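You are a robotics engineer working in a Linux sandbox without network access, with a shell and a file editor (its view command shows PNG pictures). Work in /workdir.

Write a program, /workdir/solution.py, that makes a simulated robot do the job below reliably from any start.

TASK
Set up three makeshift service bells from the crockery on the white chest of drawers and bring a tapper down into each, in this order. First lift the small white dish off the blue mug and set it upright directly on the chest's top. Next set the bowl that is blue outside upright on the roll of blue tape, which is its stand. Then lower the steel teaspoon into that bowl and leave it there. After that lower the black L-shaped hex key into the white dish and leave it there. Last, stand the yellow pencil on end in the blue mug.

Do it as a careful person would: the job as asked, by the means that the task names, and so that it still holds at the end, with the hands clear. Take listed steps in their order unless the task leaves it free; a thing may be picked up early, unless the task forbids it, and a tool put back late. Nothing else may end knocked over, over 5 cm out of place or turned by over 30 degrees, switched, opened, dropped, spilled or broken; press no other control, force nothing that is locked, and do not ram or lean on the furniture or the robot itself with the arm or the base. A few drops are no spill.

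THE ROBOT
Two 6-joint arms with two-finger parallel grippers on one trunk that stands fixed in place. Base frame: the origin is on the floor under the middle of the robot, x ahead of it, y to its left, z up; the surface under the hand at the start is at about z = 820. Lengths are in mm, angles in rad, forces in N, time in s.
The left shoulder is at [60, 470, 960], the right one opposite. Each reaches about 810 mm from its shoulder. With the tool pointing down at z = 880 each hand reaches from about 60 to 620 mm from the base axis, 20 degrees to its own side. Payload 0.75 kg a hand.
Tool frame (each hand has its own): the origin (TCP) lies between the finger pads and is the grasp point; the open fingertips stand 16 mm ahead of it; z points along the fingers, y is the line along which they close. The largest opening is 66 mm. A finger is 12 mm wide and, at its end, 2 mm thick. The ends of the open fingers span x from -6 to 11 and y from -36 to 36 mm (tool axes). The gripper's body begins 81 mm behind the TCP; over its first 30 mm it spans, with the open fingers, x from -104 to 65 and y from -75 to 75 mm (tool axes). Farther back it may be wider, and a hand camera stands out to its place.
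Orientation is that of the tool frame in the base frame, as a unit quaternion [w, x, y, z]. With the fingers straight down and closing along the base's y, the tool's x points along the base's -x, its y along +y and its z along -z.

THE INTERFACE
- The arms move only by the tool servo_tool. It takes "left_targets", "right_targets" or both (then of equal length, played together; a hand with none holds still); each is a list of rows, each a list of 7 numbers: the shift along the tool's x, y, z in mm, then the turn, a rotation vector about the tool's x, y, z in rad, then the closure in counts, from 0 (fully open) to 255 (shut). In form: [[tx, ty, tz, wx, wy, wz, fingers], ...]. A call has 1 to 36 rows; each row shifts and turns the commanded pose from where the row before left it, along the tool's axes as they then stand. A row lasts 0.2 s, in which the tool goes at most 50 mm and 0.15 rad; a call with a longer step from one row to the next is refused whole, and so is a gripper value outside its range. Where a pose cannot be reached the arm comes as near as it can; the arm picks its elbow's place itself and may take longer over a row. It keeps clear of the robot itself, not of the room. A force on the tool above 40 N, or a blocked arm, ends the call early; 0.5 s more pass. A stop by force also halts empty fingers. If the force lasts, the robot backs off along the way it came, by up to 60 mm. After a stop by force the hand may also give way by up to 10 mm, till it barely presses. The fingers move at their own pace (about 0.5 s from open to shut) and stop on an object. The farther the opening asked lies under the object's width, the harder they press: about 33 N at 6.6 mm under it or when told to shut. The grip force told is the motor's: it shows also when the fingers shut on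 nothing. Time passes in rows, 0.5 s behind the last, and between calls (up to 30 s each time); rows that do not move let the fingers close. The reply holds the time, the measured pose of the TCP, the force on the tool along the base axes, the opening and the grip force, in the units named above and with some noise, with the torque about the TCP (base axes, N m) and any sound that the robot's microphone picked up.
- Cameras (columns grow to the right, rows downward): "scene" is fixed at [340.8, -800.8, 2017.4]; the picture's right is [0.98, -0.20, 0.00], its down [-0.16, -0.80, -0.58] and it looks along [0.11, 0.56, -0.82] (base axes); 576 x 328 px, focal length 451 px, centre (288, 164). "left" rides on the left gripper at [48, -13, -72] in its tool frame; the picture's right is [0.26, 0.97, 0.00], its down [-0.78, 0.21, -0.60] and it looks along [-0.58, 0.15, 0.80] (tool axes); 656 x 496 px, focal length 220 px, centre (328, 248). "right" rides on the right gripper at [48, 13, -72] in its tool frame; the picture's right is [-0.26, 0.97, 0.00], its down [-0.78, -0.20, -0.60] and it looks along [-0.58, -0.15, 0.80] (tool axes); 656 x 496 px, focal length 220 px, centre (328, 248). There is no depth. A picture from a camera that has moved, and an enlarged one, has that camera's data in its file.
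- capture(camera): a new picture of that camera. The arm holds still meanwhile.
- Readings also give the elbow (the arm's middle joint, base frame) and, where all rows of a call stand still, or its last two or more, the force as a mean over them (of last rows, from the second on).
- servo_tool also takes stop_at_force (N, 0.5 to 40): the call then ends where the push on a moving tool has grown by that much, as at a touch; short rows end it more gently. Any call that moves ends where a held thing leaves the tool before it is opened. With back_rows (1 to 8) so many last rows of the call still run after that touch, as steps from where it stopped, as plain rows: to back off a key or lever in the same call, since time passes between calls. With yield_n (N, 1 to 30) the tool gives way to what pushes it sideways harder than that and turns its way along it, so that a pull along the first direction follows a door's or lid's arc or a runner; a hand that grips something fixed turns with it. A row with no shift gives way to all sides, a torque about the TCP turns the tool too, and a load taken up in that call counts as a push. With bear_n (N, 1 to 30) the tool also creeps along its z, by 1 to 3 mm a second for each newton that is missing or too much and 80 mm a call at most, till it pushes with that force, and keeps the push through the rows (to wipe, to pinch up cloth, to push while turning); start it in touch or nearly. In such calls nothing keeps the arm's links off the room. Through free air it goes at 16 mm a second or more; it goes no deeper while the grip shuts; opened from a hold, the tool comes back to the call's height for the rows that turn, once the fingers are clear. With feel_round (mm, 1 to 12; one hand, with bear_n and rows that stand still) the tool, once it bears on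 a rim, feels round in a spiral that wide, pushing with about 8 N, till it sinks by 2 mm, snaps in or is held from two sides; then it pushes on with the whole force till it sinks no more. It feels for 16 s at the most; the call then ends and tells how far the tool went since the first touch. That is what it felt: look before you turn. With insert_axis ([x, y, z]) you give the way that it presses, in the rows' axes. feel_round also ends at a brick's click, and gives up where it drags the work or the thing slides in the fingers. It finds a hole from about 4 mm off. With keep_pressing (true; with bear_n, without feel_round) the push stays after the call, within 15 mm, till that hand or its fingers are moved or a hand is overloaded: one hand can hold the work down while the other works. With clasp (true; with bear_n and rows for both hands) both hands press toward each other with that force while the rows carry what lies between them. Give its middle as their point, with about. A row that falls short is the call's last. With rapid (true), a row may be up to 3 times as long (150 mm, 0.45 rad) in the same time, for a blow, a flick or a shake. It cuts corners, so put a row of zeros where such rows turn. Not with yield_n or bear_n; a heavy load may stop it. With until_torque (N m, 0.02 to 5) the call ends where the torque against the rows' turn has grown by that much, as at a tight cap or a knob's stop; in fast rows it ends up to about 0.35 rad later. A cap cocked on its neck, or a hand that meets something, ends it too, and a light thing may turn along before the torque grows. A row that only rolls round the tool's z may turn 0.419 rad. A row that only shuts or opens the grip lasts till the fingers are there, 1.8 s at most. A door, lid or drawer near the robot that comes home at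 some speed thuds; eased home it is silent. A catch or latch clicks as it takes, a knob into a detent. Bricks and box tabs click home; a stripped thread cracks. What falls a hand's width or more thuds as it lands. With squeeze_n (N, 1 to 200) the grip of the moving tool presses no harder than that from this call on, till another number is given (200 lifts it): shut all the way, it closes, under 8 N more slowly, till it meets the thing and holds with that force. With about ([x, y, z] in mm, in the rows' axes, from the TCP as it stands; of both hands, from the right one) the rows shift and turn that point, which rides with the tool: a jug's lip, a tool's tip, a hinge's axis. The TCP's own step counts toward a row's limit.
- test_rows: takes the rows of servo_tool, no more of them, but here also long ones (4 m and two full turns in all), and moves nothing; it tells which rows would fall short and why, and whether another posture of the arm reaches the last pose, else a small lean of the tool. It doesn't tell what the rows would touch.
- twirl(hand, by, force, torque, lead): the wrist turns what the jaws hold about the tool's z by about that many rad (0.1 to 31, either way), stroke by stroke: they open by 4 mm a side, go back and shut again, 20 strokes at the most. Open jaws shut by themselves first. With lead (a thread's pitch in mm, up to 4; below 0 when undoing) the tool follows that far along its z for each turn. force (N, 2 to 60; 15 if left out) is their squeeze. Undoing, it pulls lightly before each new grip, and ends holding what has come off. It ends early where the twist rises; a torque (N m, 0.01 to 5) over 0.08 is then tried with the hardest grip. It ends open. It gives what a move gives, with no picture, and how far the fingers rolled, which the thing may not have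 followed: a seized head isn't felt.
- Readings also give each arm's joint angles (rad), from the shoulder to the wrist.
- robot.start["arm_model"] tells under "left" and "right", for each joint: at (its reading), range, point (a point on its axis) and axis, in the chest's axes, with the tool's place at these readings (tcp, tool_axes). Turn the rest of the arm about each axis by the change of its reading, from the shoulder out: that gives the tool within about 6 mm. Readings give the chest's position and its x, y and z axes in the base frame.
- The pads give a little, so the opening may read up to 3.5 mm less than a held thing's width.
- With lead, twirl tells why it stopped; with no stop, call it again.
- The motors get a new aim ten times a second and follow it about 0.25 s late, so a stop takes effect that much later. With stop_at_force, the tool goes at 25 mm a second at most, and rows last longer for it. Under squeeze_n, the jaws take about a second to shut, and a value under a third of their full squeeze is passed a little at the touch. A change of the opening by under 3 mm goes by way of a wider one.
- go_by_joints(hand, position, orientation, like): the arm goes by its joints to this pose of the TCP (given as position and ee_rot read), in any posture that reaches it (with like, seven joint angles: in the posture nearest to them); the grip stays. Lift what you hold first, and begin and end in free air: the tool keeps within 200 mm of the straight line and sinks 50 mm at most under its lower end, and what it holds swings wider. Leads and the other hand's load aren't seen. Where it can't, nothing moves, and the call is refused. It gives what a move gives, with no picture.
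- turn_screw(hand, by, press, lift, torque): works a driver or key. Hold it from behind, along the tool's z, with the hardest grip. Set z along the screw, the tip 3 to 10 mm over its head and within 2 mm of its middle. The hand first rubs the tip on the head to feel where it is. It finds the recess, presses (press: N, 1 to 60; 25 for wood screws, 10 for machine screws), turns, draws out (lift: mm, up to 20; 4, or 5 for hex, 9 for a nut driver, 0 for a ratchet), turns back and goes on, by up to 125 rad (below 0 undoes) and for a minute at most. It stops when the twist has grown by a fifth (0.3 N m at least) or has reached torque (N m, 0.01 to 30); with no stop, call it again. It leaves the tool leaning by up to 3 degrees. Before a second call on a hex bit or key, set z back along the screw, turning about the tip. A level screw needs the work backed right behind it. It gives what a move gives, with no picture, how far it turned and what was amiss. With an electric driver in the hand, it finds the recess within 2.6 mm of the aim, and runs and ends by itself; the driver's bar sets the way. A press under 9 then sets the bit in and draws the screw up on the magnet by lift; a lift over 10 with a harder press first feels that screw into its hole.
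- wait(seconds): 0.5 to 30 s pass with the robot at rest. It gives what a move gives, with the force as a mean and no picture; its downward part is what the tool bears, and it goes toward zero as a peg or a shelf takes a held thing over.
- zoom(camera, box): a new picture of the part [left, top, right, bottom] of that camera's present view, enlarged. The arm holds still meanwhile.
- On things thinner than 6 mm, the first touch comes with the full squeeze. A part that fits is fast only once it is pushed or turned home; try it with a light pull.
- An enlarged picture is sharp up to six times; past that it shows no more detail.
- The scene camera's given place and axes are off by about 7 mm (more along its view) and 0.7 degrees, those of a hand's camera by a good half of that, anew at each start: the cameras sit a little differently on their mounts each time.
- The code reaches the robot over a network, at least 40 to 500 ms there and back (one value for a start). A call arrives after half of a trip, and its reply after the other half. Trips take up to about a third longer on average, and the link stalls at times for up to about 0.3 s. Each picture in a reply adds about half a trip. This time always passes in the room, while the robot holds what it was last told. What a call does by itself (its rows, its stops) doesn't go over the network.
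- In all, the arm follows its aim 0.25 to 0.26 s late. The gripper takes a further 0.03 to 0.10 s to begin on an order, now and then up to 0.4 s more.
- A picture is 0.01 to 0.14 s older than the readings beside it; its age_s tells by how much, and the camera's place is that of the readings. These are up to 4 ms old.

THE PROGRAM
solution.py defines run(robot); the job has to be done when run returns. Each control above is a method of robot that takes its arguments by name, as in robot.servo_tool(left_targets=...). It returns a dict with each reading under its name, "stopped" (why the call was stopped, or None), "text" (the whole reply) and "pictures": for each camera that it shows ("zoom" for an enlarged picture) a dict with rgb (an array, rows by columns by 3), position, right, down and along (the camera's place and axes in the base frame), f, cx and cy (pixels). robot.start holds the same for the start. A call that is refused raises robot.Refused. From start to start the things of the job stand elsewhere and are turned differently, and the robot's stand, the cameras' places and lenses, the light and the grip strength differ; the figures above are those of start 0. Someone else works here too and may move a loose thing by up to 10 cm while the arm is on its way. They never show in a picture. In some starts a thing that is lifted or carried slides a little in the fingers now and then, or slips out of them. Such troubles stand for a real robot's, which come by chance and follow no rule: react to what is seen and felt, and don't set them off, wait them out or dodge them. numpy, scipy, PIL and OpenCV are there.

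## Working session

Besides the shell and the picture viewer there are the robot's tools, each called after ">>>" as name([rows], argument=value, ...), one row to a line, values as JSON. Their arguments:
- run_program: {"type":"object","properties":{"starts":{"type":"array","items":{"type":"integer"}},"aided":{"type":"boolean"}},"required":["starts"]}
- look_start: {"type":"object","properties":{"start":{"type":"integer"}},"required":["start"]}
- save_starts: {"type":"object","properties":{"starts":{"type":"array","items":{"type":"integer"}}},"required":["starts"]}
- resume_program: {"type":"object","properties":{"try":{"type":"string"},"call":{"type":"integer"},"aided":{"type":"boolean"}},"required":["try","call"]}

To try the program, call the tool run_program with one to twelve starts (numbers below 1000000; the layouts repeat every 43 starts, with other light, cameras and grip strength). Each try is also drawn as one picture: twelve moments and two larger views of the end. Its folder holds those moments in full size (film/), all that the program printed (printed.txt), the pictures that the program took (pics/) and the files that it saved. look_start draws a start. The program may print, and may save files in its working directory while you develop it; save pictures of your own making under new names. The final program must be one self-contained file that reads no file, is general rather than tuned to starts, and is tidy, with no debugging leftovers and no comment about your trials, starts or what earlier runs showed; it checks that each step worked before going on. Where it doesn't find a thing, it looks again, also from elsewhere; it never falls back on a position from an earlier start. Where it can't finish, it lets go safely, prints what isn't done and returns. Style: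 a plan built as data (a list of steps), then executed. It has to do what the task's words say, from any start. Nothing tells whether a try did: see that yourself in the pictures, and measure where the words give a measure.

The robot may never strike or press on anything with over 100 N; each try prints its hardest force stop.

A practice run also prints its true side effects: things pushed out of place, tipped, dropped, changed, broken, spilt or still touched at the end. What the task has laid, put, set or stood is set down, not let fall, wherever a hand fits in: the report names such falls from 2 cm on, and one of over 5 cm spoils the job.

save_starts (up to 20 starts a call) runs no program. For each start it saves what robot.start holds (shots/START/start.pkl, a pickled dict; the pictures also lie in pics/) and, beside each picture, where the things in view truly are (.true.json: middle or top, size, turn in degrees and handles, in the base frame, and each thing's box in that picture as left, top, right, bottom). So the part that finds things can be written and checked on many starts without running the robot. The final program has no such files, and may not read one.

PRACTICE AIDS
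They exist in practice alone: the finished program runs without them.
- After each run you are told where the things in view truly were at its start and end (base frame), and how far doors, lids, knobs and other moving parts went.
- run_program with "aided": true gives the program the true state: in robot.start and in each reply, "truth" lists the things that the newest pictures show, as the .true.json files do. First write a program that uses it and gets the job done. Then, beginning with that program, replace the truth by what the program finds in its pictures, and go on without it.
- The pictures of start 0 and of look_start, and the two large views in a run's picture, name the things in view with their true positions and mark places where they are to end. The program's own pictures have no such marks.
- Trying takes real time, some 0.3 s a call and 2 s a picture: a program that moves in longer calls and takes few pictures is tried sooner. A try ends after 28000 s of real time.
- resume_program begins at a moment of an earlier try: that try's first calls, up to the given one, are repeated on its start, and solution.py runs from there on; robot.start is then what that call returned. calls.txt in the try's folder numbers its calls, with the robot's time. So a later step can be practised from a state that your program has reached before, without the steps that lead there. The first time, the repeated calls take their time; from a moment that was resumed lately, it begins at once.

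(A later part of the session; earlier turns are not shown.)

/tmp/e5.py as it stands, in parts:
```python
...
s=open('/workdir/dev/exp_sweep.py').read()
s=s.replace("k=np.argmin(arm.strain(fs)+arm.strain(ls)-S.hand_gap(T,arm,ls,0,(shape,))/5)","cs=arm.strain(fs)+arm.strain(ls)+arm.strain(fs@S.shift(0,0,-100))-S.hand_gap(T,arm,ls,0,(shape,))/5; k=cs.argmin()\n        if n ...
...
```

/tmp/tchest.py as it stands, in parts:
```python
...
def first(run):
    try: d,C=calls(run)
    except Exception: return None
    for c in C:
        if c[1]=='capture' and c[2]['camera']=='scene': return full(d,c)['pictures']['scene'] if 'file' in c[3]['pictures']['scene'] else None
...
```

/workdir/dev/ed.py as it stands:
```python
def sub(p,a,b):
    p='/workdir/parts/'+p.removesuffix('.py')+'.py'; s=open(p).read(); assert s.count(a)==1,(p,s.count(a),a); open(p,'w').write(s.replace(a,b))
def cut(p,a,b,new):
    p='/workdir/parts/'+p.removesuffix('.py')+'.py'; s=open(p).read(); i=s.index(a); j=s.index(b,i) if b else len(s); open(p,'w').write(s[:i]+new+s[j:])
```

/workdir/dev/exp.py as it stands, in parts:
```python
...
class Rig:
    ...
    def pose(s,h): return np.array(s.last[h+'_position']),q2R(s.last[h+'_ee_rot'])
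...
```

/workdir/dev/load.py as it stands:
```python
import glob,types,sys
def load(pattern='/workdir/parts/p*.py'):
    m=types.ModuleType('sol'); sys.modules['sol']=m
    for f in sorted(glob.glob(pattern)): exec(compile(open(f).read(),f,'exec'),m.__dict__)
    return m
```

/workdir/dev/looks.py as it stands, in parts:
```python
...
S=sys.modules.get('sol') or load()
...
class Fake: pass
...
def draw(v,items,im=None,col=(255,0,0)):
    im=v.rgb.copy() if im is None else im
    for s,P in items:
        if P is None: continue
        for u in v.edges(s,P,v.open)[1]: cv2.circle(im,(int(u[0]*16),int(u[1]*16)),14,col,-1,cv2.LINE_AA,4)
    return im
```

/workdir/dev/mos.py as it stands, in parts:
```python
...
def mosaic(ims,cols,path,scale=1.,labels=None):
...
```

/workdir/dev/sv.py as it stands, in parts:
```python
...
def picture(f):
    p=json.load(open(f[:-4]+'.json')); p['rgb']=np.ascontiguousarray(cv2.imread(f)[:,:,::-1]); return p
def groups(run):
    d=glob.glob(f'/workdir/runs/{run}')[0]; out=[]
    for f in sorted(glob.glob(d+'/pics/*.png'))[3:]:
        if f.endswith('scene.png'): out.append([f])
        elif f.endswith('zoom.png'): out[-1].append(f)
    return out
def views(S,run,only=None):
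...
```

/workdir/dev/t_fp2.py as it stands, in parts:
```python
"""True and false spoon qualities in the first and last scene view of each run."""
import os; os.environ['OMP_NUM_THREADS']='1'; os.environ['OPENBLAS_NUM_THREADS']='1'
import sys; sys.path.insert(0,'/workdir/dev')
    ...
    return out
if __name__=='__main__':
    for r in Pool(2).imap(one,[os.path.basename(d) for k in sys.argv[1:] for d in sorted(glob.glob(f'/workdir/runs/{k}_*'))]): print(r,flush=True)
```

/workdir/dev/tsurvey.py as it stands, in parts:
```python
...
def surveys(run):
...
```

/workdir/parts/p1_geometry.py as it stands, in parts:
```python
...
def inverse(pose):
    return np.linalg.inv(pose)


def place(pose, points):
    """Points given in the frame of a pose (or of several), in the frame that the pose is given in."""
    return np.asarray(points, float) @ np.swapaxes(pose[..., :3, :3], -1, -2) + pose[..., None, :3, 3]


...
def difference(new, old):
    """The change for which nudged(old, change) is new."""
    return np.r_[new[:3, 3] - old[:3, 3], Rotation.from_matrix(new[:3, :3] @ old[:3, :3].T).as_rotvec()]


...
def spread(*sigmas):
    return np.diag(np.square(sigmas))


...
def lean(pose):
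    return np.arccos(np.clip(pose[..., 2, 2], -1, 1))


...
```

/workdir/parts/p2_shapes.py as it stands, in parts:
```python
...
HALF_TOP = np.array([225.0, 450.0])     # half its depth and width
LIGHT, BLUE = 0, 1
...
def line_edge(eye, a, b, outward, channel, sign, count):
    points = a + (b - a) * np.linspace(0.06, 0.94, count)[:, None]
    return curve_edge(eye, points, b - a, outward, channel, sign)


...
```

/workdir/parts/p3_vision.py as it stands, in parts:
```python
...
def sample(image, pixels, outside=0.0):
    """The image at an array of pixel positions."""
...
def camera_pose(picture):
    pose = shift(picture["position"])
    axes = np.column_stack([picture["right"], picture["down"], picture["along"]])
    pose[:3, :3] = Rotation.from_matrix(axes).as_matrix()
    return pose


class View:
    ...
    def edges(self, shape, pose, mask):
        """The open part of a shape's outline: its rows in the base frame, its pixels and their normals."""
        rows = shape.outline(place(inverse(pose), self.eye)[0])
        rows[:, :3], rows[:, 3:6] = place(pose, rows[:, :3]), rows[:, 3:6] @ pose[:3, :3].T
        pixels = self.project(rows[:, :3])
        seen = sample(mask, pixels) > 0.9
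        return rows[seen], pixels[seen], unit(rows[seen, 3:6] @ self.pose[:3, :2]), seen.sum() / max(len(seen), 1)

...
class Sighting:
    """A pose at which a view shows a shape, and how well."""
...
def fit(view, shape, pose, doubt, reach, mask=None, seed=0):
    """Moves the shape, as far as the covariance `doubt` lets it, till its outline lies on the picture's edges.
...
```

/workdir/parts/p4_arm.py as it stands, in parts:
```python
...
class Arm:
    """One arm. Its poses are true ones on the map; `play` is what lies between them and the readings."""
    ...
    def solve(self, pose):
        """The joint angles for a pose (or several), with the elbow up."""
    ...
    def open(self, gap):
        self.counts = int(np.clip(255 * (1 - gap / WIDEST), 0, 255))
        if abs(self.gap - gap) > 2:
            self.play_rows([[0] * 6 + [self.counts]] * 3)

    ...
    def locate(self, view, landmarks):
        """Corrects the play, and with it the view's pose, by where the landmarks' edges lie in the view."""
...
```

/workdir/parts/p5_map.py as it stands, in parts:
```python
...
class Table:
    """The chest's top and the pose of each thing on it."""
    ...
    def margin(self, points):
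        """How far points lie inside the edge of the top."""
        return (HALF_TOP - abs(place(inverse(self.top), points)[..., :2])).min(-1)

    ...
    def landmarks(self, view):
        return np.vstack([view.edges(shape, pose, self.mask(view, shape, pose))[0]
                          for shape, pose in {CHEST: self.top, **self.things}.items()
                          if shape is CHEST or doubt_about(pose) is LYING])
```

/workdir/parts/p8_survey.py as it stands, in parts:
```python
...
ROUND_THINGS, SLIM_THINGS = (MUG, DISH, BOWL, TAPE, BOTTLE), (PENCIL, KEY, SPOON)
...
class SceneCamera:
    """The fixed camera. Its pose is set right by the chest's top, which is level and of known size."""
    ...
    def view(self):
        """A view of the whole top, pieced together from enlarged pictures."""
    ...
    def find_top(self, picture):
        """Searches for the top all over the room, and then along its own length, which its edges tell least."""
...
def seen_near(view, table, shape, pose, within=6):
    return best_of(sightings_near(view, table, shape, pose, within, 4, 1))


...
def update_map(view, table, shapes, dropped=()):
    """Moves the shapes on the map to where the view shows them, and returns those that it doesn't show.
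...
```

View /workdir/out/ends.png

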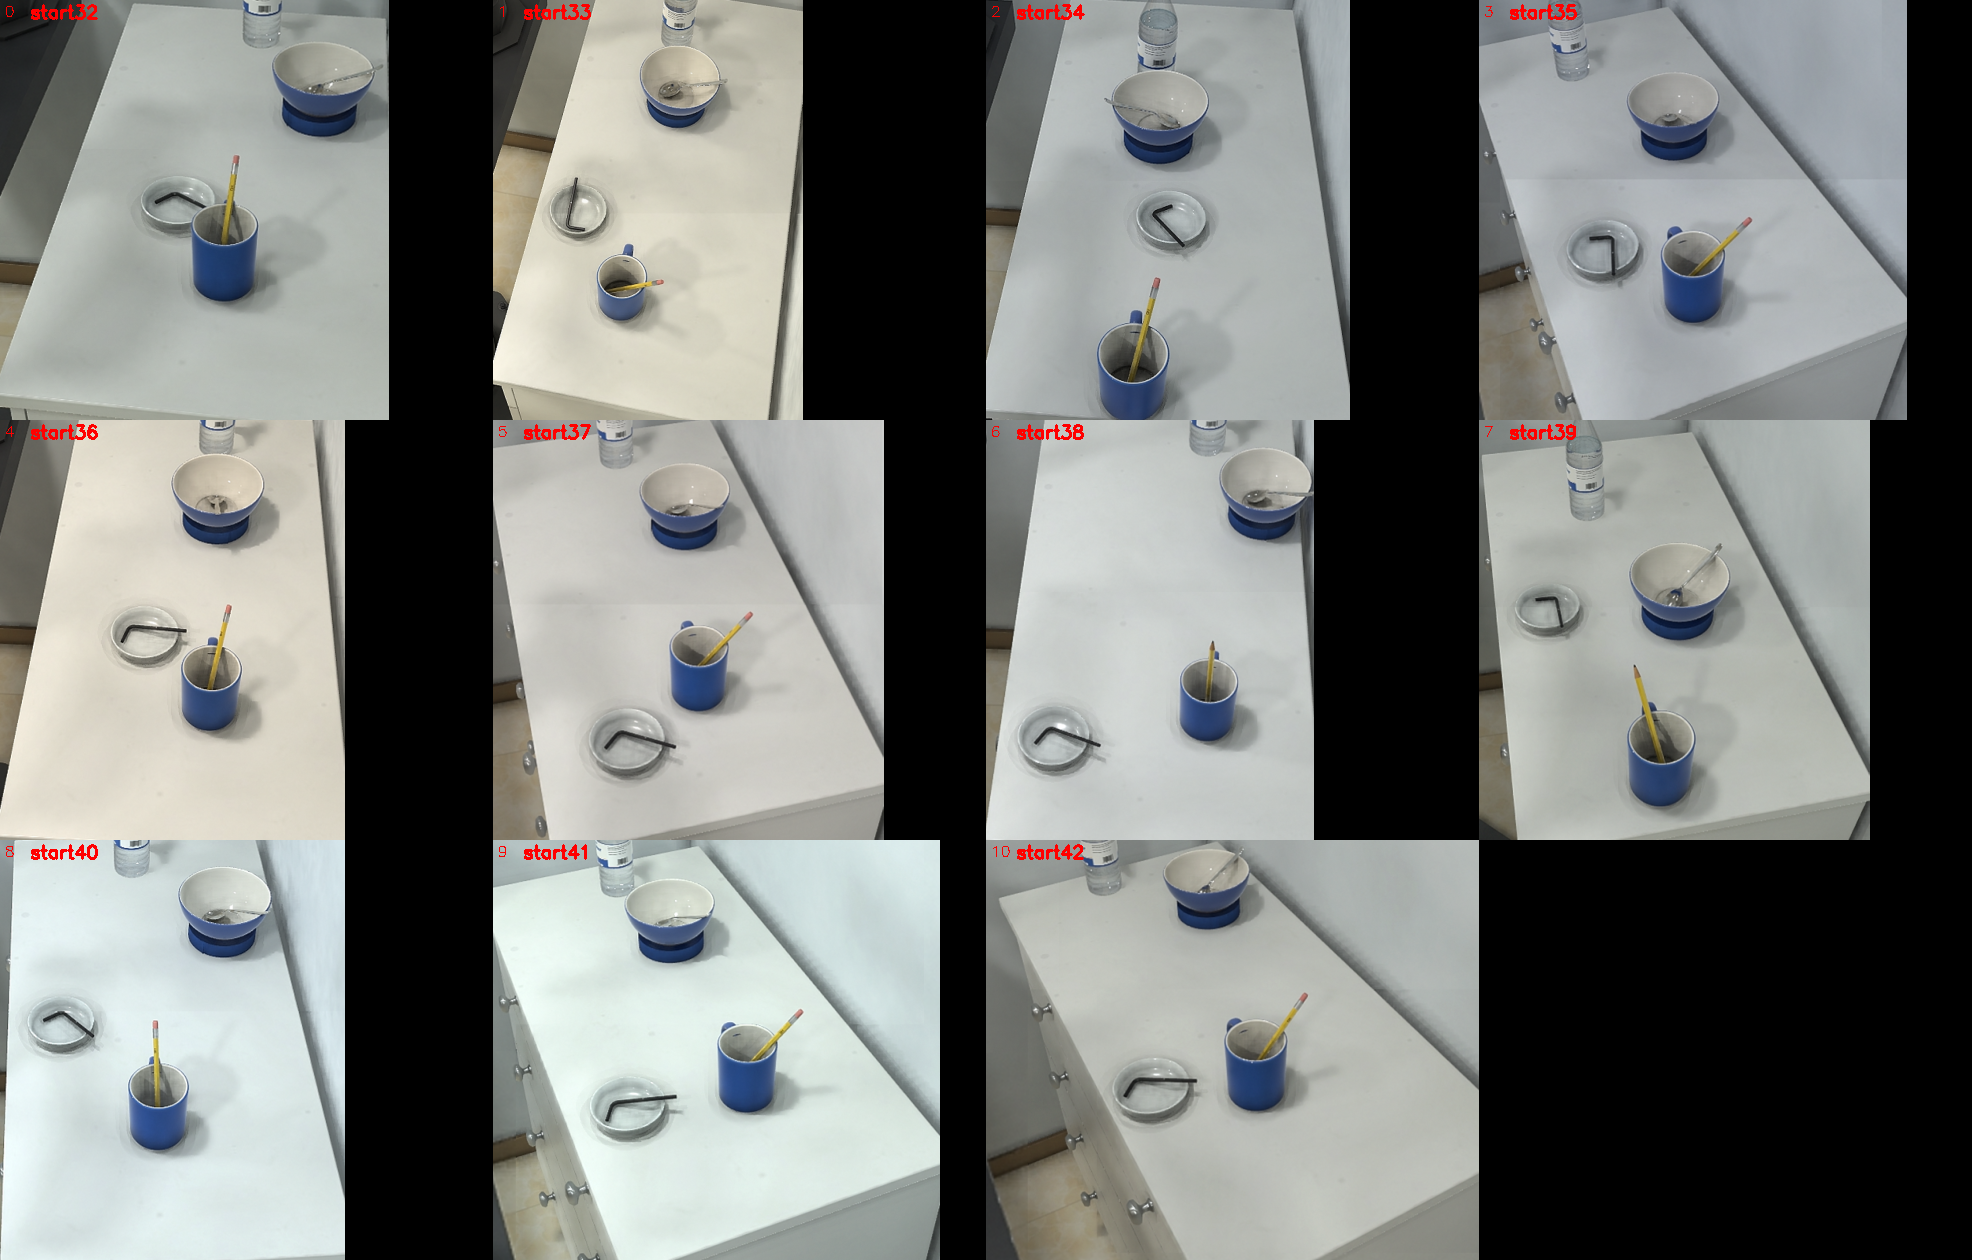

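View /workdir/runs/045_start39/film.png

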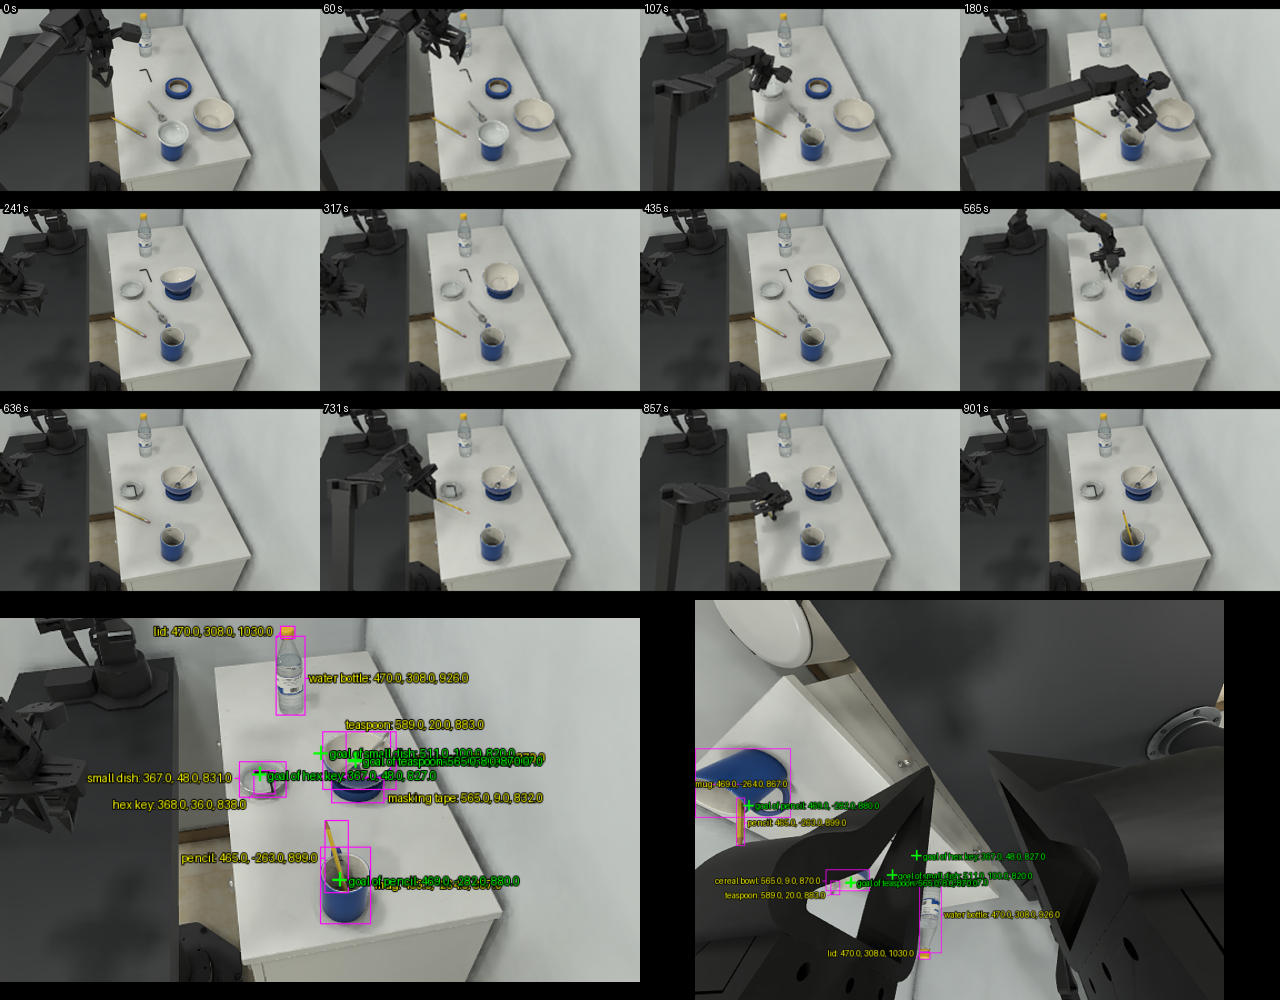

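```bash
cd /workdir; ls runs/045_start39/pics | grep png | grep -v zoom | tr '\n' ' '; cat > dev/t39.py <<'E'
import sys; sys.path.insert(0,'/workdir/dev')
from looks import *; import sv,pickle
def txt(P): return P is not None and (P[:3,3],round(np.degrees(np.arctan2(P[1,0],P[0,0]))),round(np.degrees(S.lean(P))))
run='045_start39'; t=None; keep={}; ims=[]
for n,v,cam in sv.views(S,run,sv.surveys(run)):
    t=t or S.Table(cam.top)
    m=[s.name for sh in(S.ROUND_THINGS,S.SLIM_THINGS) for s in S.update_map(v,t,sh,[S.SPOON])]
    x=S.seen_near(v,t,S.PENCIL,t.things[S.PENCIL]) if S.PENCIL in t.things else S.Sighting(None)
    print(n,m,'bowl',txt(t.things[S.BOWL]),'pencil %.2f(%.2f/%.2f/%.2f)'%(x.quality,x.support,x.share,x.colour),txt(x.pose))
    keep[n]=(t.top,{s.name:P for s,P in t.things.items()}); ims.append(sv.draw(v,[(S.PENCIL,x.pose)],(335,-140,820),90,2.2))
pickle.dump(keep,open('out/k39.pkl','wb')); mosaic(ims[:1]+ims[-7:],4,'out/s39.png',1)
E
python dev/t39.py
```

```text
000_left.png 000_right.png 000_scene.png 004_scene.png 009_left.png 011_left.png 015_left.png 020_right.png 022_right.png 026_right.png 035_right.png 040_right.png 044_right.png 063_scene.png 068_left.png 073_right.png 079_scene.png 084_right.png 088_right.png 092_right.png 101_right.png 105_right.png 106_scene.png 111_right.png 112_right.png 127_scene.png 131_left.png 135_left.png 143_left.png 147_left.png 148_scene.png 153_left.png 154_left.png 170_scene.png 176_right.png 179_right.png 187_right.png 190_right.png 191_scene.png 196_right.png 197_right.png 214_scene.png 222_left.png 227_left.png 239_left.png 242_left.png 243_scene.png 248_left.png 249_left.png 261_scene.png 269_right.png 271_right.png 287_right.png 294_right.png 295_scene.png 301_right.png 302_right.png 314_scene.png 319_left.png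 321_left.png 336_left.png 338_left.png 339_scene.png 344_left.png 345_left.png 358_scene.png 363_right.png 366_right.png 370_scene.png 374_right.png 377_scene.png 381_right.png 384_scene.png 388_right.png 390_right.png 406_right.png 411_right.png 412_scene.png 417_right.png 420_right.png 439_right.png 440_right.png 459_scene.png 464_right.png 467_right.png 483_right.png 487_right.png 488_scene.png 492_right.png 493_right.png 511_scene.png Traceback (most recent call last):
  File "/workdir/dev/t39.py", line 9, in <module>
    print(n,m,'bowl',txt(t.things[S.BOWL]),'pencil %.2f(%.2f/%.2f/%.2f)'%(x.quality,x.support,x.share,x.colour),txt(x.pose))
                         ~~~~~~~~^^^^^^^^
KeyError: <sol.Bowl object at 0x7f0796767620>
```

>>> save_starts(starts=[39])

```text
shots/39: start.pkl, pics/000_scene.true.json, pics/000_right.true.json, pics/000_left.true.json
```

View /workdir/out/s39.png

```text
The path /workdir/out/s39.png does not exist. Please provide a valid path.
```

```bash
cd /workdir; sed -i "s/txt(t.things\[S.BOWL\])/txt(t.things.get(S.BOWL))/" dev/t39.py; cat >> dev/t39.py <<'E'
for n,v,cam in sv.views(S,run,[]):
    by={s.name:s for s in ALL}; print(txt(cam.top),{k:P[:3,3] for k,P in keep[n][1].items()})
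    im=draw(v,[(S.CHEST,cam.top)]+[(by[k],P) for k,P in keep[n][1].items()]); cv2.imwrite('out/s39a.png',im[:,:,::-1])
E
python dev/t39.py
```

```text
4 ['bowl'] bowl False pencil 1.00(1.00/0.77/0.87) (array([ 335., -147.,  820.]), 135, 0)
63 ['bowl'] bowl False pencil 1.00(1.00/0.77/0.87) (array([ 335., -147.,  820.]), 135, 0)
79 ['bowl'] bowl False pencil 1.00(1.00/0.77/0.87) (array([ 335. , -146.9,  819.9]), 135, 0)
127 [] bowl (array([568.2,  -9.4, 834.6]), 120, 19) pencil 1.00(1.00/0.77/0.87) (array([ 335. , -147. ,  819.9]), 135, 0)
170 [] bowl (array([569.2,   6.3, 839.2]), -75, 11) pencil 1.00(1.00/0.77/0.87) (array([ 335. , -147. ,  819.9]), 135, 0)
214 [] bowl (array([566.4,   3. , 832.7]), 0, 10) pencil 1.00(1.00/0.77/0.87) (array([ 335. , -147. ,  819.9]), 135, 0)
261 [] bowl (array([574.7,   1.8, 834.4]), 165, 2) pencil 1.00(1.00/0.77/0.87) (array([ 335. , -146.9,  819.9]), 135, 0)
314 ['spoon'] bowl (array([559.8,  -9. , 836.8]), 0, 0) pencil 1.00(1.00/0.77/0.87) (array([ 335. , -146.9,  819.9]), 135, 0)
358 [] bowl (array([559.7,  -9.1, 836.8]), 0, 0) pencil 1.00(1.00/0.77/0.87) (array([ 335. , -146.9,  819.9]), 135, 0)
370 [] bowl (array([559.8,  -9.2, 836.7]), 0, 0) pencil 0.90(1.00/0.89/0.68) (array([355.1, -90.5, 820. ]), 139, 0)
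377 [] bowl (array([559.9,  -9.3, 836.6]), 0, 1) pencil 0.90(1.00/0.89/0.68) (array([355.1, -90.5, 820. ]), 139, 0)
384 [] bowl (array([559.9,  -9.4, 836.5]), 0, 1) pencil 0.89(1.00/0.89/0.67) (array([355.1, -90.5, 819.9]), 139, 0)
459 [] bowl (array([560. ,  -9.5, 836.4]), 0, 1) pencil 0.90(0.90/1.00/0.78) (array([339.2, -50.8, 819.9]), -72, 0)
511 [] bowl (array([560.1,  -9.5, 836.3]), 0, 1) pencil 0.91(0.91/0.73/0.77) (array([ 463.5, -264.2,  904.5]), -56, 72)
(array([520.4,  97.8, 820. ]), 0, 0) {'mug': array([ 473.3, -283.7,  820. ]), 'dish': array([ 473.3, -284.1,  905. ]), 'tape': array([566.8,   0.1, 819.9]), 'bottle': array([470.1, 259.1, 819.9]), 'pencil': array([ 335., -147.,  820.]), 'hex key': array([461.1, 119.1, 820. ]), 'spoon': array([ 453.6, -103.7,  820. ])}
```

View /workdir/out/s39a.png

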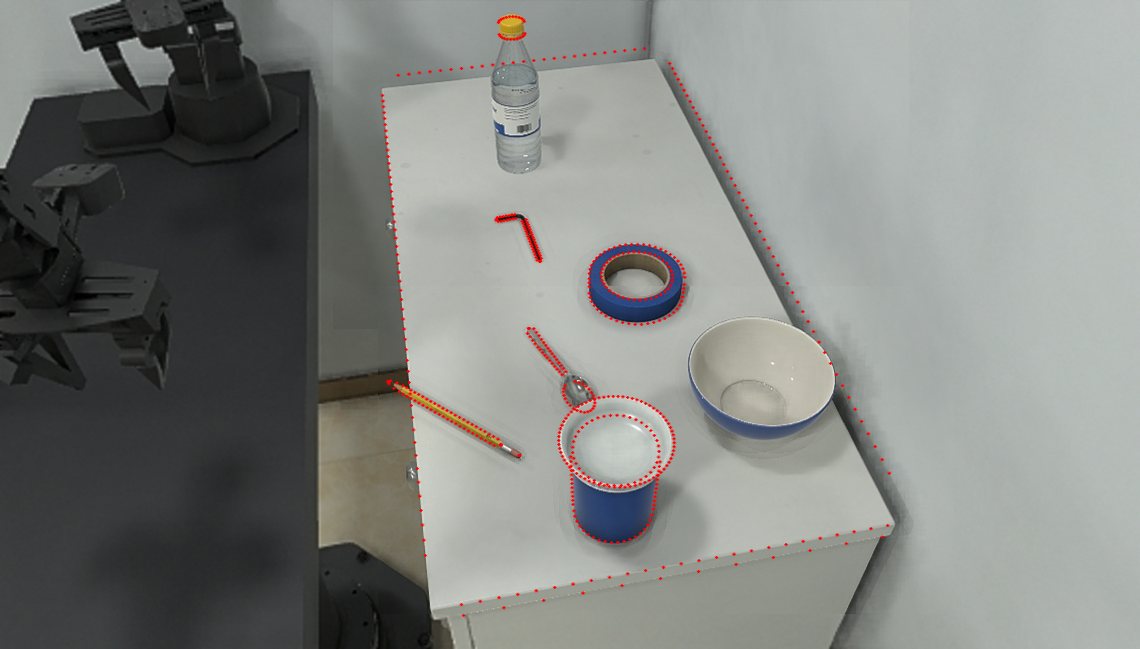

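```bash
cd /workdir; cat > dev/t_top.py <<'E'
"""The fit of the chest's top in the first scene view of each run."""
import os; os.environ['OMP_NUM_THREADS']='1'; os.environ['OPENBLAS_NUM_THREADS']='1'
import sys; sys.path.insert(0,'/workdir/dev')
from looks import *; import sv,glob
from multiprocessing import Pool
cv2.setNumThreads(1)
def sides(v,top):
    rows,px,nm,_=v.edges(S.CHEST,top,v.open); loc=S.place(S.inverse(top),rows[:,:3]); out=[]
    for k,s in((0,-1),(1,-1),(0,1),(1,1)):
        m=(abs(loc[:,k]-s*S.HALF_TOP[k])<1)&(loc[:,2]>-1)
        if m.sum()<3: out.append('      -     '); continue
        L=v.channels[0]; st=(S.sample(L,px[m]+nm[m])-S.sample(L,px[m]-nm[m]))/2
        out.append('%+.3f(%3d%%)'%(np.median(st),100*(st<-.007).mean()))
    return ' '.join(out)
def one(run):
    g=sv.groups(run)[0]; wide=sv.picture(g[0]); c=S.SceneCamera(None); c.find_top(wide); first=c.top
    for n,v,cam in sv.views(S,run,[]):
        x=S.fit(v,S.CHEST,cam.top,S.spread(.1,.1,.1,1e-4,1e-4,1e-4),2)
        return '%s sup %.2f first %s top %s cam %s | %s'%(run.ljust(13),x.support,first[:3,3].round(),cam.top[:2,3].round(),S.difference(cam.pose,S.camera_pose(wide))*[1,1,1,57,57,57],sides(v,cam.top))
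if __name__=='__main__':
    for r in Pool(2).imap(one,[os.path.basename(d) for k in sys.argv[1:] for d in sorted(glob.glob(f'/workdir/runs/{k}*'))]): print(r,flush=True)
E
timeout 570 python dev/t_top.py 042 044 045
```

```text
042_start174  sup 0.99 first [495. 188. 810.] top [511. 190.] cam [ 0.1 -1.4  7.4  0.1 -0.2 -0.5] | -0.217(100%) -0.072( 92%) -0.193(100%) -0.093( 96%)
042_start175  sup 0.97 first [513. 107. 831.] top [509.  96.] cam [ 0.1  0.3 -1.8 -0.5  0.3 -0.1] | -0.117( 96%) -0.074(100%) -0.190(100%) -0.098( 92%)
042_start176  sup 0.95 first [521.  95. 797.] top [504. 103.] cam [ 0.  -1.9  9.2  0.5  0.3  0.4] | -0.196( 96%) -0.050(100%) -0.184(100%) -0.061( 92%)
042_start177  sup 0.95 first [510. 221. 843.] top [506. 210.] cam [ 0.2  1.5 -7.6 -0.8 -0.2  0.4] | -0.200(100%) -0.060( 76%) -0.170( 94%) -0.078(100%)
042_start178  sup 0.95 first [504.  87. 818.] top [511.  97.] cam [-0.3  1.1 -6.4  0.6 -0.2 -0.4] | -0.186( 94%) -0.054(100%) -0.187(100%) -0.078( 84%)
042_start179  sup 0.87 first [527. 198. 807.] top [523. 207.] cam [-0.4 -1.1  6.5  0.3 -0.2  0.4] | -0.071(100%) -0.066(100%) -0.177( 86%) -0.074( 88%)
042_start180  sup 0.96 first [575. 101. 832.] top [563.  95.] cam [-0.1  1.2 -6.2 -0.3  0.7 -0.1] | -0.160(100%) -0.036( 72%) -0.192(100%) -0.065( 88%)
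042_start181  sup 0.94 first [521. 147. 822.] top [515. 151.] cam [ 0.   0.6 -3.9  0.2  0.3  0. ] | -0.205(100%) -0.031( 88%) -0.193(100%) -0.129( 96%)
042_start182  sup 0.97 first [524. 213. 828.] top [511. 213.] cam [ 0.1  0.9 -4.6 -0.1  0.3  0.5] | -0.175(100%) -0.071(100%) -0.157( 96%) -0.084( 84%)
042_start183  sup 0.96 first [508. 143. 808.] top [520. 149.] cam [-0.2 -0.8  4.6  0.4 -0.7  0.1] | -0.170(100%) -0.039(100%) -0.162(100%) -0.075( 88%)
042_start184  sup 0.76 first [512. 224. 827.] top [513. 203.] cam [-0.8 -1.2  9.2 -1.  -0.1 -0. ] | -0.057( 96%) -0.025( 68%) -0.167( 88%) -0.121(100%)
042_start185  sup 0.97 first [552. 110. 831.] top [569.  98.] cam [ 0.   0.1 -0.6 -0.5 -0.4 -0.3] | -0.082(100%) -0.065( 88%) -0.174(100%) -0.074(100%)
044_start176  sup 0.95 first [521.  95. 797.] top [504. 103.] cam [ 0.  -1.9  9.2  0.5  0.3  0.4] | -0.195( 96%) -0.051(100%) -0.183(100%) -0.060( 92%)
044_start186  sup 0.98 first [563. 113. 826.] top [560. 101.] cam [ 0.2 -1.5  7.5 -0.6  0.2  0. ] | -0.181(100%) -0.057(100%) -0.197(100%) -0.078( 96%)
044_start187  sup 0.95 first [564. 260. 829.] top [560. 254.] cam [ 0.1  0.1 -0.8 -0.4  0.   0.2] | -0.083( 96%) -0.068( 76%) -0.196(100%) -0.097(100%)
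044_start188  sup 0.96 first [502. 155. 836.] top [513. 152.] cam [ -0.4   1.9 -10.3  -0.3  -0.3  -0.3] | -0.193( 96%) -0.063(100%) -0.187(100%) -0.064( 88%)
044_start189  sup 0.98 first [505.  97. 805.] top [508. 103.] cam [ 0.2 -1.1  5.6  0.4  0.4 -0.5] | -0.200(100%) -0.058( 80%) -0.194(100%) -0.076(100%)
044_start190  sup 0.97 first [537. 111. 835.] top [561.  96.] cam [ 0.1 -0.8  3.8 -1.  -0.6 -0.7] | -0.175( 98%) -0.071(100%) -0.167(100%) -0.086( 92%)
044_start191  sup 0.91 first [508.  94. 837.] top [510.  86.] cam [ 0.2  1.  -5.3 -0.4  0.1 -0.1] | -0.178(100%) -0.065(100%) -0.165( 86%) -0.070( 88%)
044_start192  sup 0.96 first [513. 169. 832.] top [515. 161.] cam [-0.   0.7 -3.8 -0.6 -0.2  0.1] | -0.206( 98%) -0.075(100%) -0.174(100%) -0.085( 92%)
044_start193  sup 0.92 first [505. 214. 818.] top [510. 200.] cam [-0.1 -2.5 13.9 -0.6 -0.2 -0.1] | -0.174(100%) -0.078(100%) -0.161(100%) -0.083( 92%)
044_start194  sup 0.94 first [513.  82. 822.] top [511.  86.] cam [ 0.1  1.1 -5.6  0.2 -0.3  0.4] | -0.191(100%) -0.058(100%) -0.160( 88%) -0.074( 88%)
044_start195  sup 0.94 first [509. 306. 832.] top [511. 296.] cam [-0.  -0.4  2.1 -0.7 -0.1 -0.1] | -0.184(100%) -0.042(100%) -0.168( 96%) -0.044( 72%)
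044_start196  sup 0.90 first [502. 214. 811.] top [513. 204.] cam [-1.  -1.8 11.5 -0.1  0.1 -0.8] | -0.066( 96%) -0.058(100%) -0.174( 92%) -0.097( 96%)
045_start32   sup 0.99 first [502.  98. 826.] top [513.  95.] cam [-0.1  0.4 -2.2 -0.2  0.1 -0.6] | -0.193( 98%) -0.059(100%) -0.185(100%) -0.087( 92%)
045_start33   sup 0.93 first [503. 218. 815.] top [512. 208.] cam [ 0.3 -1.8 11.5 -0.4 -0.5  0.2] | -0.161( 98%) -0.068(100%) -0.188(100%) -0.105( 84%)
045_start34   sup 0.97 first [484. 199. 804.] top [508. 204.] cam [ 0.1 -1.9  9.5  0.5 -1.2 -0.5] | -0.196(100%) -0.051( 76%) -0.180(100%) -0.078(100%)
045_start35   sup 0.97 first [504. 192. 804.] top [506. 205.] cam [-0.1 -0.1  0.7  1.2  0.3 -0.4] | -0.102(100%) -0.068(100%) -0.174(100%) -0.065( 88%)
045_start36   sup 0.96 first [534.  91. 804.] top [513. 100.] cam [ 0.1 -1.   5.5  0.6  0.5  0.9] | -0.237(100%) -0.090(100%) -0.192(100%) -0.101( 84%)
045_start37   sup 0.96 first [509. 193. 833.] top [509. 195.] cam [  0.6   2.5 -13.   -0.    0.   -0. ] | -0.169( 96%) -0.066(100%) -0.157(100%) -0.078( 88%)
045_start38   sup 0.93 first [521. 190. 812.] top [515. 198.] cam [ 0.  -0.2  1.   0.3  0.   0.3] | -0.182(100%) -0.089(100%) -0.172( 92%) -0.093( 84%)
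045_start39   sup 0.83 first [521.  83. 828.] top [520.  98.] cam [  0.8   4.2 -21.6   0.9   0.4  -0.3] | -0.187(100%) -0.053( 88%) +0.045(  6%) +0.005(  0%)
045_start40   sup 0.97 first [523. 113. 825.] top [515. 104.] cam [-0.1 -0.8  4.1 -0.5  0.1  0.4] | -0.198( 98%) -0.074(100%) -0.172(100%) -0.097( 88%)
045_start41   sup 0.96 first [512. 113. 829.] top [514. 104.] cam [-0.2 -0.4  1.9 -0.5  0.2 -0.2] | -0.094(100%) -0.089(100%) -0.166(100%) -0.091( 84%)
045_start42   sup 0.94 first [576. 160. 816.] top [572. 155.] cam [-1.  -1.8  9.9 -0.5 -0.2  0.4] | -0.073(100%) -0.074(100%) -0.165(100%) -0.072( 84%)
```

```bash
cd /workdir; cp -r parts bak/parts_k; python - <<'E'
import sys; sys.path.insert(0,'dev')
from ed import sub
sub('p2_shapes','''            rows.append(line_edge(eye, a, b, a + b, LIGHT, 0, count))
''','''            sign = -1 if (a + b).sum() > 0 else 0   # the walls are in shadow where the top meets them
            rows.append(line_edge(eye, a, b, a + b, LIGHT, sign, count))
''')
E
timeout 570 python dev/t_top.py 042 044 045 | cut -c1-112
```

```text
042_start174  sup 0.98 first [495. 188. 809.] top [511. 190.] cam [ 0.1 -1.4  7.4  0.1 -0.2 -0.5] | -0.217(100%)
042_start175  sup 0.98 first [513. 107. 831.] top [509.  96.] cam [ 0.1  0.3 -1.7 -0.5  0.3 -0.1] | -0.117( 96%)
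042_start176  sup 0.94 first [521.  95. 797.] top [504. 103.] cam [ 0.  -1.9  9.5  0.5  0.3  0.4] | -0.196( 96%)
042_start177  sup 0.96 first [510. 221. 843.] top [506. 210.] cam [ 0.2  1.5 -7.6 -0.8 -0.2  0.4] | -0.200(100%)
042_start178  sup 0.96 first [504.  87. 818.] top [511.  97.] cam [-0.3  1.1 -6.3  0.6 -0.2 -0.4] | -0.185( 94%)
042_start179  sup 0.87 first [527. 198. 807.] top [523. 207.] cam [-0.5 -1.1  6.6  0.3 -0.2  0.4] | -0.071(100%)
042_start180  sup 0.96 first [575. 101. 832.] top [563.  95.] cam [-0.1  1.2 -6.2 -0.3  0.7 -0.1] | -0.159(100%)
042_start181  sup 0.94 first [521. 146. 822.] top [515. 151.] cam [ 0.   0.6 -3.9  0.2  0.3  0. ] | -0.205(100%)
042_start182  sup 0.96 first [524. 213. 828.] top [511. 213.] cam [ 0.1  0.9 -4.6 -0.2  0.3  0.5] | -0.174(100%)
042_start183  sup 0.97 first [508. 143. 808.] top [520. 149.] cam [-0.2 -0.8  4.6  0.4 -0.7  0.1] | -0.169(100%)
042_start184  sup 0.76 first [512. 224. 826.] top [513. 203.] cam [-0.8 -1.2  9.2 -1.  -0.  -0. ] | -0.057( 96%)
042_start185  sup 0.97 first [552. 110. 831.] top [570.  98.] cam [ 0.   0.1 -0.7 -0.5 -0.4 -0.3] | -0.082(100%)
044_start176  sup 0.94 first [521.  95. 797.] top [504. 103.] cam [ 0.  -1.9  9.5  0.5  0.3  0.4] | -0.196( 96%)
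044_start186  sup 0.98 first [563. 113. 826.] top [560. 101.] cam [ 0.2 -1.5  7.5 -0.6  0.2  0. ] | -0.181(100%)
044_start187  sup 0.95 first [564. 260. 829.] top [560. 254.] cam [ 0.1  0.1 -0.8 -0.4  0.   0.2] | -0.083( 96%)
044_start188  sup 0.96 first [502. 155. 836.] top [513. 152.] cam [ -0.4   1.9 -10.3  -0.3  -0.3  -0.3] | -0.193
044_start189  sup 0.98 first [505.  97. 805.] top [508. 103.] cam [ 0.2 -1.1  5.6  0.4  0.4 -0.5] | -0.200(100%)
044_start190  sup 0.97 first [537. 111. 835.] top [561.  96.] cam [ 0.1 -0.8  3.8 -1.  -0.6 -0.7] | -0.175( 98%)
044_start191  sup 0.91 first [508.  94. 837.] top [510.  86.] cam [ 0.2  1.1 -5.3 -0.4  0.1 -0.1] | -0.177(100%)
044_start192  sup 0.95 first [513. 169. 832.] top [515. 161.] cam [-0.   0.7 -3.8 -0.6 -0.2  0.1] | -0.206( 98%)
044_start193  sup 0.93 first [505. 214. 818.] top [510. 200.] cam [-0.1 -2.5 13.9 -0.6 -0.2 -0.1] | -0.174(100%)
044_start194  sup 0.94 first [513.  82. 822.] top [511.  86.] cam [ 0.1  1.1 -5.6  0.2 -0.3  0.4] | -0.190(100%)
044_start195  sup 0.93 first [509. 306. 832.] top [511. 296.] cam [-0.  -0.4  2.  -0.7 -0.1 -0.1] | -0.185(100%)
044_start196  sup 0.89 first [502. 214. 811.] top [513. 204.] cam [-1.1 -1.8 11.9 -0.1  0.1 -0.8] | -0.066( 96%)
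045_start32   sup 0.98 first [502.  98. 826.] top [513.  95.] cam [-0.1  0.4 -2.2 -0.2  0.1 -0.6] | -0.192( 98%)
045_start33   sup 0.92 first [503. 218. 813.] top [513. 207.] cam [ 0.3 -1.8 11.9 -0.4 -0.5  0.2] | -0.162( 98%)
045_start34   sup 0.97 first [484. 199. 804.] top [508. 204.] cam [ 0.1 -1.9  9.6  0.5 -1.2 -0.5] | -0.196(100%)
045_start35   sup 0.97 first [504. 192. 804.] top [506. 205.] cam [-0.1 -0.1  0.7  1.2  0.3 -0.4] | -0.102(100%)
045_start36   sup 0.96 first [534.  91. 804.] top [513. 100.] cam [ 0.1 -1.1  5.5  0.6  0.4  0.9] | -0.236(100%)
045_start37   sup 0.96 first [509. 193. 834.] top [510. 195.] cam [  0.6   2.6 -13.1  -0.    0.   -0. ] | -0.168
045_start38   sup 0.93 first [521. 190. 812.] top [515. 198.] cam [ 0.  -0.1  0.8  0.3  0.   0.3] | -0.180(100%)
045_start39   sup 0.93 first [518.  99. 799.] top [520. 106.] cam [-0.4 -2.1 10.9  0.8  0.2 -0.3] | -0.188(100%)
045_start40   sup 0.97 first [523. 113. 825.] top [515. 104.] cam [-0.1 -0.8  4.1 -0.5  0.1  0.4] | -0.198( 98%)
045_start41   sup 0.95 first [512. 113. 829.] top [514. 104.] cam [-0.2 -0.4  2.1 -0.5  0.2 -0.2] | -0.094(100%)
045_start42   sup 0.94 first [576. 160. 817.] top [572. 155.] cam [-1.  -1.7  9.7 -0.5 -0.2  0.4] | -0.073(100%)
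```

```bash
cd /workdir; cat > dev/t_wall.py <<'E'
"""Sign of the wall edges in the hand views, and what the sign does to the hand's pose."""
import os; os.environ['OMP_NUM_THREADS']='1'; os.environ['OPENBLAS_NUM_THREADS']='1'
import sys; sys.path.insert(0,'/workdir/dev')
from looks import *; import sv,glob,pickle
from t_top import sides
from multiprocessing import Pool
cv2.setNumThreads(1)
def one(run):
    d='/workdir/runs/'+run; ns=sv.surveys(run); out=[]
    for n,v,cam in sv.views(S,run,[]):
        t=S.Table(cam.top); S.update_map(v,t,S.ROUND_THINGS); S.update_map(v,t,S.SLIM_THINGS[:2])
    f=Fake(); f.start=dict(pickle.load(open('/workdir/shots/39/start.pkl','rb')))
    for p in sorted(glob.glob(d+'/pics/*t.png'))[2:4]:
        h=p[:-4].split('_')[-1]; pic=sv.picture(p); f.capture=lambda camera:{'pictures':{h:pic}}; poses=[]
        for signed in(0,1):
            a=S.Arm(f,h); a.angles=a.solve(S.camera_pose(pic)@S.inverse(a.mount)); a.gap=66; v=a.view(t.top)
            for _ in range(2):
                rows=t.landmarks(v)
                if not signed: rows[(t.margin(rows[:,:3])<1)&(abs(rows[:,2]-820)<.5)&(rows[:,6]==0),7]=0
                a.locate(v,rows)
            poses.append(a.pose)
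        out.append('%s %s %s | %s'%(run.ljust(13),os.path.basename(p),S.difference(*poses)*[1,1,1,57,57,57],sides(v,t.top)))
    return '\n'.join(out)
if __name__=='__main__':
    for r in Pool(2).imap(one,[os.path.basename(d) for k in sys.argv[1:] for d in sorted(glob.glob(f'/workdir/runs/{k}*'))]): print(r,flush=True)
E
timeout 570 python dev/t_wall.py 045 044_start19
```

```text
045_start32   011_right.png [ 0.  0.  0. -0.  0. -0.] | -0.235(100%) -0.043(100%) -0.136( 82%)       -     
045_start32   013_right.png [-0.  0. -0.  0. -0.  0.] | -0.338(100%)       -      -0.124( 76%) -0.076( 96%)
045_start33   012_right.png [ 0.1 -0.   0.   0.   0.   0. ] | -0.171(100%) -0.075(100%) -0.104( 72%)       -     
045_start33   015_right.png [-0. -0.  0.  0.  0.  0.] | -0.062( 69%) -0.019( 62%) -0.129(100%)       -     
045_start34   011_right.png [0. 0. 0. 0. 0. 0.] | -0.214( 96%) -0.046( 71%) -0.155( 92%)       -     
045_start34   013_right.png [0. 0. 0. 0. 0. 0.] |       -      +0.000( 20%) -0.000(  9%)       -     
045_start35   012_right.png [-0.  0.  0.  0.  0. -0.] | -0.195(100%) -0.080(100%) -0.131(100%)       -     
045_start35   015_right.png [ 0.  0.  0. -0. -0.  0.] | -0.150(100%) +0.002( 40%) -0.157(100%) -0.067(100%)
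045_start36   009_right.png [ 0. -0. -0.  0. -0.  0.] | -0.188(100%) -0.079(100%) -0.148( 84%)       -     
045_start36   012_right.png [-0. -0.  0.  0. -0. -0.] | -0.083(100%) -0.053( 81%) -0.123(100%)       -     
045_start37   009_right.png [-0. -0. -0. -0. -0. -0.] | -0.185(100%) -0.067(100%) -0.109( 78%)       -     
045_start37   014_right.png [0. 0. 0. 0. 0. 0.] | -0.110( 94%)       -      -0.091( 57%) -0.073(100%)
045_start38   009_right.png [-0.  0. -0.  0. -0. -0.] | -0.193(100%) -0.089(100%) -0.120( 75%)       -     
045_start38   014_right.png [ 0.  -0.1 -0.   0.  -0.   0. ] | -0.052(100%) -0.042( 66%) -0.176(100%)       -     
045_start39   009_left.png [ 0. -0.  0.  0.  0.  0.] | -0.059( 88%) +0.000( 42%) -0.146( 81%)       -     
045_start39   011_left.png [0. 0. 0. 0. 0. 0.] | -0.076(100%)       -      -0.141(100%) -0.115(100%)
045_start40   011_right.png [-0.  0. -0. -0. -0.  0.] | -0.205(100%) -0.063( 94%) -0.152(100%)       -     
045_start40   013_right.png [-0.  0. -0.  0.  0.  0.] | -0.151(100%)       -      -0.156(100%) -0.089( 96%)
045_start41   009_right.png [-0.  0.  0. -0. -0.  0.] | -0.160(100%) -0.062(100%) -0.154( 93%) -0.080(100%)
045_start41   012_right.png [-0.  0. -0. -0.  0.  0.] | -0.095(100%) -0.038( 88%) -0.163(100%)       -     
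045_start42   013_right.png [ 0. -0. -0.  0. -0.  0.] | -0.122(100%) -0.090( 95%) -0.166(100%) -0.073(100%)
045_start42   018_right.png [0. 0. 0. 0. 0. 0.] | -0.151( 92%)       -      -0.171(100%) -0.114(100%)
044_start190  011_right.png [ 0.  0.  0. -0.  0. -0.] | -0.093( 96%) -0.009( 60%) -0.151( 95%) -0.095(100%)
044_start190  013_right.png [ 0.2 -0.3 -0.7  0.1 -0.1  0.1] | -0.236(100%) -0.001(  0%) -0.151( 90%) -0.092( 95%)
044_start191  009_right.png [-0.  0. -0. -0. -0.  0.] | -0.162(100%) -0.002( 16%) -0.123( 93%)       -     
044_start191  011_right.png [0. 0. 0. 0. 0. 0.] |       -      +0.001( 19%) -0.002( 35%)       -     
044_start192  011_left.png [ 0. -0.  0.  0.  0.  0.] | -0.076( 95%) -0.036( 63%) -0.167( 78%)       -     
044_start192  013_left.png [ 0.1 -0.   0.1  0.   0.  -0. ] | -0.067(100%)       -      -0.156( 78%) -0.131(100%)
044_start193  011_right.png [ 0.1 -0.1 -0.   0.   0.   0. ] | -0.183(100%) -0.084(100%) -0.119( 95%) -0.091(100%)
044_start193  014_right.png [ 0.  0.  0. -0.  0. -0.] | -0.233(100%) +0.004( 46%) -0.135(100%)       -     
044_start194  011_left.png [ 0.  0.  0. -0.  0. -0.] | -0.058( 96%) -0.035(100%) -0.154( 77%)       -     
044_start194  013_left.png [ 0.1 -0.1  0.1  0.   0.   0. ] | -0.091(100%)       -      -0.137( 70%) -0.128(100%)
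044_start195  009_left.png [-0. -0. -0. -0. -0. -0.] | +0.026( 40%) -0.007( 50%) -0.156( 90%)       -     
044_start195  011_left.png [-0.  0. -0. -0. -0. -0.] | -0.163(100%)       -      -0.008( 60%) -0.130(100%)
044_start196  011_right.png [-0. -0. -0.  0. -0. -0.] | -0.205(100%) -0.076(100%) -0.120( 74%)       -     
044_start196  016_right.png [-0. -0.  0. -0. -0. -0.] | -0.134( 84%) -0.001(  0%) -0.158( 82%) -0.090(100%)
```

>>> save_starts(starts=[300,301,302,303,304,305,306,307,308,309,310,311,312,313,314,315,316,317,318,319])

```text
shots/300: start.pkl, pics/000_scene.true.json, pics/000_right.true.json, pics/000_left.true.json
shots/301: start.pkl, pics/000_scene.true.json, pics/000_right.true.json, pics/000_left.true.json
shots/302: start.pkl, pics/000_scene.true.json, pics/000_right.true.json, pics/000_left.true.json
shots/303: start.pkl, pics/000_scene.true.json, pics/000_right.true.json, pics/000_left.true.json
shots/304: start.pkl, pics/000_scene.true.json, pics/000_right.true.json, pics/000_left.true.json
shots/305: start.pkl, pics/000_scene.true.json, pics/000_right.true.json, pics/000_left.true.json
shots/306: start.pkl, pics/000_scene.true.json, pics/000_right.true.json, pics/000_left.true.json
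shots/307: start.pkl, pics/000_scene.true.json, pics/000_right.true.json, pics/000_left.true.json
shots/308: start.pkl, pics/000_scene.true.json, pics/000_right.true.json, pics/000_left.true.json
shots/309: start.pkl, pics/000_scene.true.json, pics/000_right.true.json, pics/000_left.true.json
shots/310: start.pkl, pics/000_scene.true.json, pics/000_right.true.json, pics/000_left.true.json
shots/311: start.pkl, pics/000_scene.true.json, pics/000_right.true.json, pics/000_left.true.json
shots/312: start.pkl, pics/000_scene.true.json, pics/000_right.true.json, pics/000_left.true.json
shots/313: start.pkl, pics/000_scene.true.json, pics/000_right.true.json, pics/000_left.true.json
shots/314: start.pkl, pics/000_scene.true.json, pics/000_right.true.json, pics/000_left.true.json
shots/315: start.pkl, pics/000_scene.true.json, pics/000_right.true.json, pics/000_left.true.json
shots/316: start.pkl, pics/000_scene.true.json, pics/000_right.true.json, pics/000_left.true.json
shots/317: start.pkl, pics/000_scene.true.json, pics/000_right.true.json, pics/000_left.true.json
shots/318: start.pkl, pics/000_scene.true.json, pics/000_right.true.json, pics/000_left.true.json
shots/319: start.pkl, pics/000_scene.true.json, pics/000_right.true.json, pics/000_left.true.json
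```

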